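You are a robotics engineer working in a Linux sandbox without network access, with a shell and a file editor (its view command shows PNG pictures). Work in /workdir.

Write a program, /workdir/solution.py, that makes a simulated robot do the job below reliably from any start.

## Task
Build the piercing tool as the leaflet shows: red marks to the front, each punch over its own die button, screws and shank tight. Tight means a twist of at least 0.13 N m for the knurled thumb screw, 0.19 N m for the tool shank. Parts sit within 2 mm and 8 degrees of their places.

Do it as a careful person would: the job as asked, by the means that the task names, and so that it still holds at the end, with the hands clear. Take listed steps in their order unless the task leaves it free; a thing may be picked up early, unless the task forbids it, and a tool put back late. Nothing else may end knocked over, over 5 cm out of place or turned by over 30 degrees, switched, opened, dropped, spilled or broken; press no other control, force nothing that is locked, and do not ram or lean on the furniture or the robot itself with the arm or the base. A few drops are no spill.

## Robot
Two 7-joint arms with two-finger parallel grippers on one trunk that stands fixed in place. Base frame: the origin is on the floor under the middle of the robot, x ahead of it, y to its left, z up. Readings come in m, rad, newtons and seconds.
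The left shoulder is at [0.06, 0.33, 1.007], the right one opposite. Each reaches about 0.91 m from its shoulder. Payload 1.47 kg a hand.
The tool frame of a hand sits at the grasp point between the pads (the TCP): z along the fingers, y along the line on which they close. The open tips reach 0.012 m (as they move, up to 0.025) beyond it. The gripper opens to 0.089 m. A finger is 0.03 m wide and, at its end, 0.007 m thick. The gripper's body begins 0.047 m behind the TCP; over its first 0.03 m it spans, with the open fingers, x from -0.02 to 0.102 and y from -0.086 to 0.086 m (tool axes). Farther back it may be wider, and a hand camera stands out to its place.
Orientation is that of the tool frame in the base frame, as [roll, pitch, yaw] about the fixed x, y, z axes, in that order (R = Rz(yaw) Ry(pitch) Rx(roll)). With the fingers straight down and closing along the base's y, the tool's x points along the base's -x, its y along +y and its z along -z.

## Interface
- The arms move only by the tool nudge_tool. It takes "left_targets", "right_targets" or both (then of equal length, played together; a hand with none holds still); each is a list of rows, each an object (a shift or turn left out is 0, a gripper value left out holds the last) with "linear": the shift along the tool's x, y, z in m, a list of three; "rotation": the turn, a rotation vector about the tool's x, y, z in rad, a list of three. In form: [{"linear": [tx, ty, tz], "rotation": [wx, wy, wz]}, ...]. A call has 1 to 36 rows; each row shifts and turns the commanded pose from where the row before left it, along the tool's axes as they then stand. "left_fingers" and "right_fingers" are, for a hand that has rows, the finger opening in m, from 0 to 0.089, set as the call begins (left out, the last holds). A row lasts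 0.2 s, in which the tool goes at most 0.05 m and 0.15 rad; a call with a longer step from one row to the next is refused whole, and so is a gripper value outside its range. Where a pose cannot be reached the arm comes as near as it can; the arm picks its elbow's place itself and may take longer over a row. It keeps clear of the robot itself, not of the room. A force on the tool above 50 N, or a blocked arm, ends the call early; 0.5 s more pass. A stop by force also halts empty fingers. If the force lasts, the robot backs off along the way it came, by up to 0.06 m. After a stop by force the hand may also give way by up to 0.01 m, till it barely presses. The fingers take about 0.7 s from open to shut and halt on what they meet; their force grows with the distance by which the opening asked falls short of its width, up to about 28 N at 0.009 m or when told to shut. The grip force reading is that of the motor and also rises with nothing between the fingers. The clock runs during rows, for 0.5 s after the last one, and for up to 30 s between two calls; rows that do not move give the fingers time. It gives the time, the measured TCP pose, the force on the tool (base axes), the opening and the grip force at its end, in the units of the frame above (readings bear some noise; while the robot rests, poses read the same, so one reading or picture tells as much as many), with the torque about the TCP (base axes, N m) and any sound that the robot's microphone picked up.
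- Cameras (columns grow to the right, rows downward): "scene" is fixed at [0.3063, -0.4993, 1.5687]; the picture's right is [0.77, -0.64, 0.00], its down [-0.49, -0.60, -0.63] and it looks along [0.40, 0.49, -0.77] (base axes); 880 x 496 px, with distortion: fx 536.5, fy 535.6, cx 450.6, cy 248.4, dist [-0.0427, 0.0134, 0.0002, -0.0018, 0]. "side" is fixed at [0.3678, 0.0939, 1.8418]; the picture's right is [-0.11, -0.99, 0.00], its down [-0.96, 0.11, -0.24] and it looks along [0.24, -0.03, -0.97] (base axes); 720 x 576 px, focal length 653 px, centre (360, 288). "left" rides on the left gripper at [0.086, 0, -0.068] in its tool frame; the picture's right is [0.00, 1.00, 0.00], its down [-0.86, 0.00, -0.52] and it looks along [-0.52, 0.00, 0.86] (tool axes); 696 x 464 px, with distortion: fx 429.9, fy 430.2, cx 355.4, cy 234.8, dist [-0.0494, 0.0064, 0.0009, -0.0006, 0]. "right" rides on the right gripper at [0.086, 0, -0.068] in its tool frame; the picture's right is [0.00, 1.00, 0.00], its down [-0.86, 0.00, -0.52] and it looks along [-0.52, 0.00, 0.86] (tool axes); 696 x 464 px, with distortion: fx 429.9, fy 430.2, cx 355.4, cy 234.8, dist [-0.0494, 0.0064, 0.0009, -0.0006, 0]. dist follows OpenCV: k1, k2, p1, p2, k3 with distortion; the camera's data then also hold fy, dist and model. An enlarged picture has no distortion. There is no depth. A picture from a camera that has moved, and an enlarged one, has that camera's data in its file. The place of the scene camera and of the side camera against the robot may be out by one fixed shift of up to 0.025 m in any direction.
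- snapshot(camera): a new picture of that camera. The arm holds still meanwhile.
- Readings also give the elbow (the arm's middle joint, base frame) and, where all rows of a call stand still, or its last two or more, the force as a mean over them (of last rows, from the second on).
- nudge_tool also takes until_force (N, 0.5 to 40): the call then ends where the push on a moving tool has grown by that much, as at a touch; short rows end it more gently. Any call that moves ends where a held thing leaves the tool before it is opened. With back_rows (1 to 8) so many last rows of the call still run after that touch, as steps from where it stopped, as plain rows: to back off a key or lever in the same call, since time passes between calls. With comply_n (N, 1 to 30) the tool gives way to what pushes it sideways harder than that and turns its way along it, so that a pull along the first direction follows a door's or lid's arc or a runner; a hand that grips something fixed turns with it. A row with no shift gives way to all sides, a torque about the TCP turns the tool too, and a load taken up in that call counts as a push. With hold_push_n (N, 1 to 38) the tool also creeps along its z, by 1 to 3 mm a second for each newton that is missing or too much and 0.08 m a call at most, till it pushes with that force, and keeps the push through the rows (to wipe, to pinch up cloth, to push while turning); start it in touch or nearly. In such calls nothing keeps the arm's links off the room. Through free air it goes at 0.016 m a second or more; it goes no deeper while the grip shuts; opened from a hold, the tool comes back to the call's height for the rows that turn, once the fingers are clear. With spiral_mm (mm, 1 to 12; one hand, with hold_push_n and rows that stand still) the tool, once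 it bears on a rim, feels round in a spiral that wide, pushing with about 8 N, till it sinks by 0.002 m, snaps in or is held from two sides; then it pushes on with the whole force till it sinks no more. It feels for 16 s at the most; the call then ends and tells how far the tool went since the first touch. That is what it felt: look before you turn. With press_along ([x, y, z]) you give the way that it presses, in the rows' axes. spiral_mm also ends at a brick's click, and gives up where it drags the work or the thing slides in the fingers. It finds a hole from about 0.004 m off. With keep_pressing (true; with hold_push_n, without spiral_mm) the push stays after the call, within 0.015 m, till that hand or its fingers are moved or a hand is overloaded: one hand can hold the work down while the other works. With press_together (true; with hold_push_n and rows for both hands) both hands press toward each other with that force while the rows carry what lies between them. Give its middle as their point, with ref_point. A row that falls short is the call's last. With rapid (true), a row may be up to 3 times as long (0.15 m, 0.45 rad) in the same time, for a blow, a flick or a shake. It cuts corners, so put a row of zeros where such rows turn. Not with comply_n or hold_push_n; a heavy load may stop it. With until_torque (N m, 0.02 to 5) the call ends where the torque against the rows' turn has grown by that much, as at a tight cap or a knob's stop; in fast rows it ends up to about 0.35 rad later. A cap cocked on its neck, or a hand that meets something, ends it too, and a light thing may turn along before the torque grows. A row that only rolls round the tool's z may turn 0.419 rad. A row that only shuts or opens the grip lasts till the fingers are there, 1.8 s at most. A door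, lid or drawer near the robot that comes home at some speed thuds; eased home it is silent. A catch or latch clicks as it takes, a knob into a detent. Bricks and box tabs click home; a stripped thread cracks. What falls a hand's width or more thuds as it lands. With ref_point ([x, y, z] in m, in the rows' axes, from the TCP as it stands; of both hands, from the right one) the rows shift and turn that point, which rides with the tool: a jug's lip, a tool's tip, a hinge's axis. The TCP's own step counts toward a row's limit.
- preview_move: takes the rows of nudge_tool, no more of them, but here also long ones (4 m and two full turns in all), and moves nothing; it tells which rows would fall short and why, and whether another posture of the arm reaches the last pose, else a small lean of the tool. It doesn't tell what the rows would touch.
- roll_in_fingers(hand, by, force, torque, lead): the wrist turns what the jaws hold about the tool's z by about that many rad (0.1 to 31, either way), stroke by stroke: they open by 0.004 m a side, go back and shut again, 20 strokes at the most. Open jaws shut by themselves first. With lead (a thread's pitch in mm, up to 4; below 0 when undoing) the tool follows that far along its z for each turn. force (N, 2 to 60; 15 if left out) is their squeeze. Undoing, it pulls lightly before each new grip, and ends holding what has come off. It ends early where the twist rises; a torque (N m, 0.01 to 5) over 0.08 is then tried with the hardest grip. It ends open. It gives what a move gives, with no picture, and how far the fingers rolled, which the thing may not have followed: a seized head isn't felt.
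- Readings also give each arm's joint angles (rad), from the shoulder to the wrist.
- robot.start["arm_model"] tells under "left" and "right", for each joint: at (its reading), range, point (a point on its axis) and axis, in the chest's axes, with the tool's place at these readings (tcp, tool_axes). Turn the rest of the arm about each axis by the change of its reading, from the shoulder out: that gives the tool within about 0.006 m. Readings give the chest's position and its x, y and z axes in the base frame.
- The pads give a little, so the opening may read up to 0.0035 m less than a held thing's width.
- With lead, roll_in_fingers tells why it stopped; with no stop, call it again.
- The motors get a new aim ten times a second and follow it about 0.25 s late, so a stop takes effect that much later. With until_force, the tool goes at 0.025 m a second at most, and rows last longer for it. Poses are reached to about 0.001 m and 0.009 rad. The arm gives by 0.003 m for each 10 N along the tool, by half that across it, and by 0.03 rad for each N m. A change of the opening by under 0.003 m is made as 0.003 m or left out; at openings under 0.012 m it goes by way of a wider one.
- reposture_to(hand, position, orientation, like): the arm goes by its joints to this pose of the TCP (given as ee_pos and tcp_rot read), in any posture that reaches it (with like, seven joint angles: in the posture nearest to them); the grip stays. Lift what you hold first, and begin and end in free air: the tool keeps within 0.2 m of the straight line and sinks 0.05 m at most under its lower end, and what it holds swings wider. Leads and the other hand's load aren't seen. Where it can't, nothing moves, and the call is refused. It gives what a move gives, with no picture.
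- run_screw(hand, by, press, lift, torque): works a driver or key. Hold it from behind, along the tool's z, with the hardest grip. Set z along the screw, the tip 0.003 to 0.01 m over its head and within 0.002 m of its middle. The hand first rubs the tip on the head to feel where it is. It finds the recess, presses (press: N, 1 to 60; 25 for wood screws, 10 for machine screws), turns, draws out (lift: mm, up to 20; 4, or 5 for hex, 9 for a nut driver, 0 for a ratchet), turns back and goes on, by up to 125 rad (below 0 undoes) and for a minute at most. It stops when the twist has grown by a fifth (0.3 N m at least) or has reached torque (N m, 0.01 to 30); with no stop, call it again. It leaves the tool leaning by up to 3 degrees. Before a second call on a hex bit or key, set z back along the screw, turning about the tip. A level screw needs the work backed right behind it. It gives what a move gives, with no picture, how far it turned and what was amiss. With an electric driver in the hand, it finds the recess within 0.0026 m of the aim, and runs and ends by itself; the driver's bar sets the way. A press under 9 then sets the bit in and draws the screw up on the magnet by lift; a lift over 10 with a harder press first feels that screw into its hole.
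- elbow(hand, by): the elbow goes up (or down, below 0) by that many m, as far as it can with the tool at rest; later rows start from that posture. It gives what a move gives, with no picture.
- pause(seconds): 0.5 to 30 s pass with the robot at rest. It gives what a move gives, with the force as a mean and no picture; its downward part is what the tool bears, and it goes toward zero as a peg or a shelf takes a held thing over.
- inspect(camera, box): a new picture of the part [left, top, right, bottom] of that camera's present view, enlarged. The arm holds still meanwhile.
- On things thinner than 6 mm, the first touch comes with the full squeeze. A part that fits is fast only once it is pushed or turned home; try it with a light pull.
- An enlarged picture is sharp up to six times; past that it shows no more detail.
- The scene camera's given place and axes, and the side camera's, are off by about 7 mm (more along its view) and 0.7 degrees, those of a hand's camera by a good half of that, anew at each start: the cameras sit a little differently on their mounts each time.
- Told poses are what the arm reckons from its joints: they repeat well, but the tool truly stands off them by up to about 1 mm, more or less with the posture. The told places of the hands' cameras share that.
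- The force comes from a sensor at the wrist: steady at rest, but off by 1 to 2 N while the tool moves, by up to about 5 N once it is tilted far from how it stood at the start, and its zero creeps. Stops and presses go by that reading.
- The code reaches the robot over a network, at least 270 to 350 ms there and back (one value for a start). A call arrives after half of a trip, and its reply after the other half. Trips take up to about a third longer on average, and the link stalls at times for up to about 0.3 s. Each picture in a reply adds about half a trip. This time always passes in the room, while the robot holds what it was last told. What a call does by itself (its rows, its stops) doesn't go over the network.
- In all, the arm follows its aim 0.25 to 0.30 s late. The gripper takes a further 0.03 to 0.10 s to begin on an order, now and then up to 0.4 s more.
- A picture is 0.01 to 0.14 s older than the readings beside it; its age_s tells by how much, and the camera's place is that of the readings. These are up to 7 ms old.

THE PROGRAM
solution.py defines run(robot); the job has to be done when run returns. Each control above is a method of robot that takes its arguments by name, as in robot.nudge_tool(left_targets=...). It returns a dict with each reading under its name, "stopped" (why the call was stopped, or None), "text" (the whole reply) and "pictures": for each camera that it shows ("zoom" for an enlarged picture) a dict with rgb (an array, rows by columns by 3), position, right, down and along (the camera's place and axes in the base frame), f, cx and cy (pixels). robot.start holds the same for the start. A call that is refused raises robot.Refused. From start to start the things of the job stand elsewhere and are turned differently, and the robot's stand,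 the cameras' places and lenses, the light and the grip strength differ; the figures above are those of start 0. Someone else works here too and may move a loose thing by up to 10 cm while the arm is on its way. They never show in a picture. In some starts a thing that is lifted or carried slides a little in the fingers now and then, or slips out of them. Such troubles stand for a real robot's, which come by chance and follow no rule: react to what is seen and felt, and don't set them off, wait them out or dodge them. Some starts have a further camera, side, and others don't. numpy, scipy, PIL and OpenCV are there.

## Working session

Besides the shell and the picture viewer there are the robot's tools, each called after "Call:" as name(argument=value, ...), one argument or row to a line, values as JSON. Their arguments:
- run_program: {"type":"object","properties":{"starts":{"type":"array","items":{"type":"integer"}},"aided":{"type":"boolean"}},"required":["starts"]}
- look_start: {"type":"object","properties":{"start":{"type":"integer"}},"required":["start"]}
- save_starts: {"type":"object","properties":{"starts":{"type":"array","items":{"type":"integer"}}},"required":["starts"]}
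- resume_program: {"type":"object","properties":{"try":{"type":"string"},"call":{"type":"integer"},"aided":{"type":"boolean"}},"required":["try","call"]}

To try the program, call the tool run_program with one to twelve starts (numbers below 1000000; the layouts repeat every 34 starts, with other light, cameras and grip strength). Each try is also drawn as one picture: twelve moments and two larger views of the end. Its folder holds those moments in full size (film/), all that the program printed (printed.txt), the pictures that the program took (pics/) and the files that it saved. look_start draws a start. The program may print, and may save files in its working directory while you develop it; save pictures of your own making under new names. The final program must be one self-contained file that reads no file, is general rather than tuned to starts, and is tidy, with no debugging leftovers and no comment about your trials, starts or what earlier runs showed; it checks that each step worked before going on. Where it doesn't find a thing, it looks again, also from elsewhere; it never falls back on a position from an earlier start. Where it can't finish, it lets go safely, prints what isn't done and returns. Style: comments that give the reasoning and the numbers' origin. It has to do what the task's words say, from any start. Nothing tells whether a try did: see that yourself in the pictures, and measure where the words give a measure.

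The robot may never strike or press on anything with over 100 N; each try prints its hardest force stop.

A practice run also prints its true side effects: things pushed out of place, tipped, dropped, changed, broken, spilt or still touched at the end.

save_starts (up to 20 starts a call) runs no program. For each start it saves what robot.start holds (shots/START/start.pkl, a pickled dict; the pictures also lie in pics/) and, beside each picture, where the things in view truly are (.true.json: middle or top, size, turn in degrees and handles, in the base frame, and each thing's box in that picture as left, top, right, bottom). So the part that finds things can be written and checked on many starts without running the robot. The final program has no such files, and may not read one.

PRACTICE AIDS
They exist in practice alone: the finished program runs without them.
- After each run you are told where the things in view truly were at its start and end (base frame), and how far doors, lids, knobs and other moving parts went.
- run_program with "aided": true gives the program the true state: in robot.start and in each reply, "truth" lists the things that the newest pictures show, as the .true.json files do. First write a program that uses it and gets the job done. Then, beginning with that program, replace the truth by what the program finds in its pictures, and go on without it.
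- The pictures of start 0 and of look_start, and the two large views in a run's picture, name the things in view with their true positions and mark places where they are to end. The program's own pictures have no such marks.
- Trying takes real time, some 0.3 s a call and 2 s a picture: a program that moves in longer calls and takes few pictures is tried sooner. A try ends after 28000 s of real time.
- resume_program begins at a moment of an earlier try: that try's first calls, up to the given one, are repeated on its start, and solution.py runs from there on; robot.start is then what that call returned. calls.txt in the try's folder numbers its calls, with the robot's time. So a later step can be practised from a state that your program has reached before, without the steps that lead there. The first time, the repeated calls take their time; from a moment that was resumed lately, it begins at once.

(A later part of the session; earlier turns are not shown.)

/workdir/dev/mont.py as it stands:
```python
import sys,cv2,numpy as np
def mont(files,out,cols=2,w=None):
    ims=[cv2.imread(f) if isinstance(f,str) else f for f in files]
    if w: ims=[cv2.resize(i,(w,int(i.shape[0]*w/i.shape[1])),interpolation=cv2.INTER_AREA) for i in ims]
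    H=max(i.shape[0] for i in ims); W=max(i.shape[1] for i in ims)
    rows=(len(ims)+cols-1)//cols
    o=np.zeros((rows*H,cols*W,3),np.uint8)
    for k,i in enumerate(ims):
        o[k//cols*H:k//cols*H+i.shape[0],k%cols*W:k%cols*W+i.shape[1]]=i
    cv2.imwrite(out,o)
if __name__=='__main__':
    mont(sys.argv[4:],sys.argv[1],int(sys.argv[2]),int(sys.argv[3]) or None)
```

Call:
run_program(
  starts=[2],
  aided=true,
)

```text
start 2: the program ran to its end; ended at 154 s after 107 calls; force stops 0; side effects: none; picture: runs/004_start2/film.png
truly, at the start (base frame, m): packing plate middle [0.606, 0.336, 0.761], turned -74.0 degrees; die plate middle [0.688, 0.36, 0.764], turned -74.0 degrees; stripper plate middle [0.771, 0.385, 0.764], turned -74.0 degrees; punch holder middle [0.861, 0.447, 0.775], turned 118.0 degrees; backing plate middle [0.568, 0.138, 0.762], turned -83.0 degrees; round die button middle [0.614, -0.127, 0.77], turned -102.0 degrees; round punch middle [0.671, -0.139, 0.772], turned -102.0 degrees; square die button middle [0.603, -0.176, 0.77], turned -102.0 degrees; square punch middle [0.661, -0.188, 0.772], turned -102.0 degrees; oblong die button middle [0.593, -0.225, 0.77], turned -102.0 degrees; oblong punch middle [0.651, -0.237, 0.772], turned -102.0 degrees; triangular die button middle [0.583, -0.274, 0.77], turned -102.0 degrees; triangular punch middle [0.641, -0.286, 0.772], turned -102.0 degrees; dowel pin middle [0.725, -0.15, 0.769], turned -102.0 degrees; die spring middle [0.784, -0.163, 0.792], turned -102.0 degrees; dowel pin middle [0.715, -0.199, 0.769], turned -102.0 degrees
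truly, at the end (base frame, m): packing plate middle [0.606, 0.336, 0.761], turned -74.0 degrees; die plate middle [0.688, 0.36, 0.764], turned -74.0 degrees; stripper plate middle [0.771, 0.385, 0.764], turned -74.0 degrees; punch holder middle [0.861, 0.447, 0.775], turned 118.0 degrees; backing plate middle [0.568, 0.138, 0.762], turned -83.0 degrees; round die button middle [0.614, -0.127, 0.77], turned -102.0 degrees; round punch middle [0.671, -0.139, 0.772], turned -102.0 degrees; square die button middle [0.603, -0.176, 0.77], turned -102.0 degrees; square punch middle [0.661, -0.188, 0.772], turned -102.0 degrees; oblong die button middle [0.593, -0.225, 0.77], turned -102.0 degrees; oblong punch middle [0.651, -0.237, 0.772], turned -102.0 degrees; triangular die button middle [0.583, -0.274, 0.77], turned -102.0 degrees; triangular punch middle [0.641, -0.286, 0.772], turned -102.0 degrees; dowel pin middle [0.725, -0.15, 0.769], turned -102.0 degrees; die spring middle [0.784, -0.163, 0.792], turned -102.0 degrees; dowel pin middle [0.715, -0.199, 0.769], turned -102.0 degrees
ik [ 0.4157815   0.41900746  0.01464684  1.72224375 -0.00333782  0.47680226
 -0.00619195]
 t 3.8 [0.6847, 0.0447, 0.9578] [3.139, -0.527, -0.438] F [-0.4, -0.9, -0.9] T [0.04, -0.14, 0.08] gap 0.0889 0.1 q [0.412, 0.419, 0.017, 1.724, 0.0, 0.471, -0.012] None pics [] real 1.61
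0.0004 [ 0.1 -0.1  0.4] err [ 0.2 -0.1  0. ] [ 2.  1. -2.]
0.0004 [ 0.1 -0.3  0.2] err [ 0.1  0.2 -0.1] [ 2.  1. -2.]
0.0004 [ 0.3  0.2 -0.2] err [ 0.5 -0.2  0.5] [ 2.  1. -2.]
0.0004 [-0.4 -0.2  0. ] err [0.9 0.2 0.4] [ 2.  1. -2.]
0.0004 [-0.4 -0.  -0.2] err [0.2 0.4 0.1] [ 2.  1. -2.]
0.0004 [-0.3 -0.2 -0.1] err [0.6 0.5 0.1] [ 2.  1. -2.]
0.0004 [ 0.1  0.4 -0. ] err [0.5 0.  0.2] [ 2.  1. -2.]
0.0015 [ 1.3 -0.6  0.3] err [0.3 0.2 0.2] [ 2.  1. -2.]
0.0015 [ 1.2  0.1 -1. ] err [ 0.3 -0.2 -0.7] [ 2.  1. -2.]
0.0015 [-1.3 -0.7  0.3] err [ 0.3 -0.6 -0.1] [ 1.  3. -0.]
0.0015 [-1.5 -0.3 -0.2] err [0.1 0.2 0.8] [1. 1. 0.]
0.0015 [1.2 0.5 0.8] err [ 0.6 -0.3 -0.1] [ 2.  1. -2.]
0.0015 [-1.  -0.2  1.1] err [ 0.8 -0.  -0.1] [1. 1. 0.]
0.0015 [ 0.9 -0.8  0.9] err [ 0.2 -0.2  0.3] [1. 1. 0.]
0.004 [3.4 2.  0.7] err [ 0.  -0.1 -0.2] [ 2.  3. -2.]
0.004 [-0.5  2.4  3.2] err [ 0.3 -0.4 -0.8] [ 1.  4. -0.]
0.004 [3.2 2.3 0.6] err [-1.1 -0.7 -0.8] [ 3. 11. -3.]
0.004 [-3.5 -0.   1.9] err [-0.   0.4 -0.4] [0. 4. 0.]
0.004 [-3.6  1.1  1.2] err [ 0.3 -0.4  0.4] [-1.  4.  0.]
0.004 [ 1.8 -3.1 -1.7] err [ 0.1 -0.4 -0.2] [1. 3. 0.]
0.004 [-0.8 -2.2  3.2] err [0.5 0.4 0.5] [1. 3. 0.]
0.01 [-7.6  5.1 -4. ] err [ 0.5  0.3 -0.6] [-1.  5.  0.]
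0.01 [7.3 6.1 2.9] err [ 0.6  0.6 -0.2] [1. 5. 0.]
0.01 [-9.5  0.2  3. ] err [ 0.3 -0.9  0.5] [1. 5. 0.]
0.01 [ 4.6 -2.8  8.4] err [ 0.2  0.2 -0.6] [-0.  3.  0.]
0.01 [-7.6 -3.8  5.3] err [-0.5  0.1  0.5] [-1.  3.  0.]
0.01 [ 0.2 10.   0.9] err [-0.  -0.3  0. ] [-0.  3.  0.]
0.01 [-4.8 -2.9 -8.3] err [ 0.  -0.1 -0. ] [-1.  4.  0.]
ik [ 0.39739581  0.09548374 -0.19675459  1.98314549 -0.15936183  0.55663905
  0.32000107]
 t 107.7 [0.654, -0.2194, 1.018] [3.139, -0.522, 0.005] F [0.0, -0.3, 0.5] T [0.04, 0.06, 0.02] gap 0.0889 0.1 q [0.405, 0.098, -0.206, 1.981, -0.157, 0.559, 0.314] None pics [] real 1.93
```

```bash
cd /workdir; d=$(ls -d runs/* | tail -1); ls $d/pics | grep png | tr '\n' ' '; grep err $d/printed.txt | head -14
```

```text
000_left.png 000_right.png 000_scene.png 000_side.png 004_zoom.png 006_zoom.png 009_zoom.png 011_zoom.png 014_zoom.png 016_zoom.png 019_zoom.png 021_zoom.png 023_zoom.png 026_zoom.png 029_zoom.png 031_zoom.png 034_zoom.png 036_zoom.png 039_zoom.png 041_zoom.png 044_zoom.png 046_zoom.png 049_zoom.png 051_zoom.png 054_zoom.png 093_right.png 095_zoom.png 097_zoom.png 100_zoom.png 102_zoom.png 104_zoom.png 107_zoom.png 109_zoom.png 112_zoom.png 114_zoom.png 116_zoom.png 119_zoom.png 121_zoom.png 124_zoom.png 126_zoom.png 128_zoom.png 131_zoom.png 0.0004 [ 0.1 -0.1  0.4] err [ 0.2 -0.1  0. ] [ 2.  1. -2.]
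0.0004 [ 0.1 -0.3  0.2] err [ 0.1  0.2 -0.1] [ 2.  1. -2.]
0.0004 [ 0.3  0.2 -0.2] err [ 0.5 -0.2  0.5] [ 2.  1. -2.]
0.0004 [-0.4 -0.2  0. ] err [0.9 0.2 0.4] [ 2.  1. -2.]
0.0004 [-0.4 -0.  -0.2] err [0.2 0.4 0.1] [ 2.  1. -2.]
0.0004 [-0.3 -0.2 -0.1] err [0.6 0.5 0.1] [ 2.  1. -2.]
0.0004 [ 0.1  0.4 -0. ] err [0.5 0.  0.2] [ 2.  1. -2.]
0.0015 [ 1.3 -0.6  0.3] err [0.3 0.2 0.2] [ 2.  1. -2.]
0.0015 [ 1.2  0.1 -1. ] err [ 0.3 -0.2 -0.7] [ 2.  1. -2.]
0.0015 [-1.3 -0.7  0.3] err [ 0.3 -0.6 -0.1] [ 1.  3. -0.]
0.0015 [-1.5 -0.3 -0.2] err [0.1 0.2 0.8] [1. 1. 0.]
0.0015 [1.2 0.5 0.8] err [ 0.6 -0.3 -0.1] [ 2.  1. -2.]
0.0015 [-1.  -0.2  1.1] err [ 0.8 -0.  -0.1] [1. 1. 0.]
0.0015 [ 0.9 -0.8  0.9] err [ 0.2 -0.2  0.3] [1. 1. 0.]
```

```bash
cd /workdir; P=runs/004_start2/pics; python3 dev/mont.py v/a.png 2 696 $P/{019,026,029,034,036,041,044,049}_zoom.png;  python3 dev/mont.py v/b.png 2 696 $P/{095,097,100,102,104,107,109,112}_zoom.png; python3 dev/mont.py v/c.png 2 696 $P/{114,116,119,121,124,126,128,131}_zoom.png
```

```text
(no output)
```

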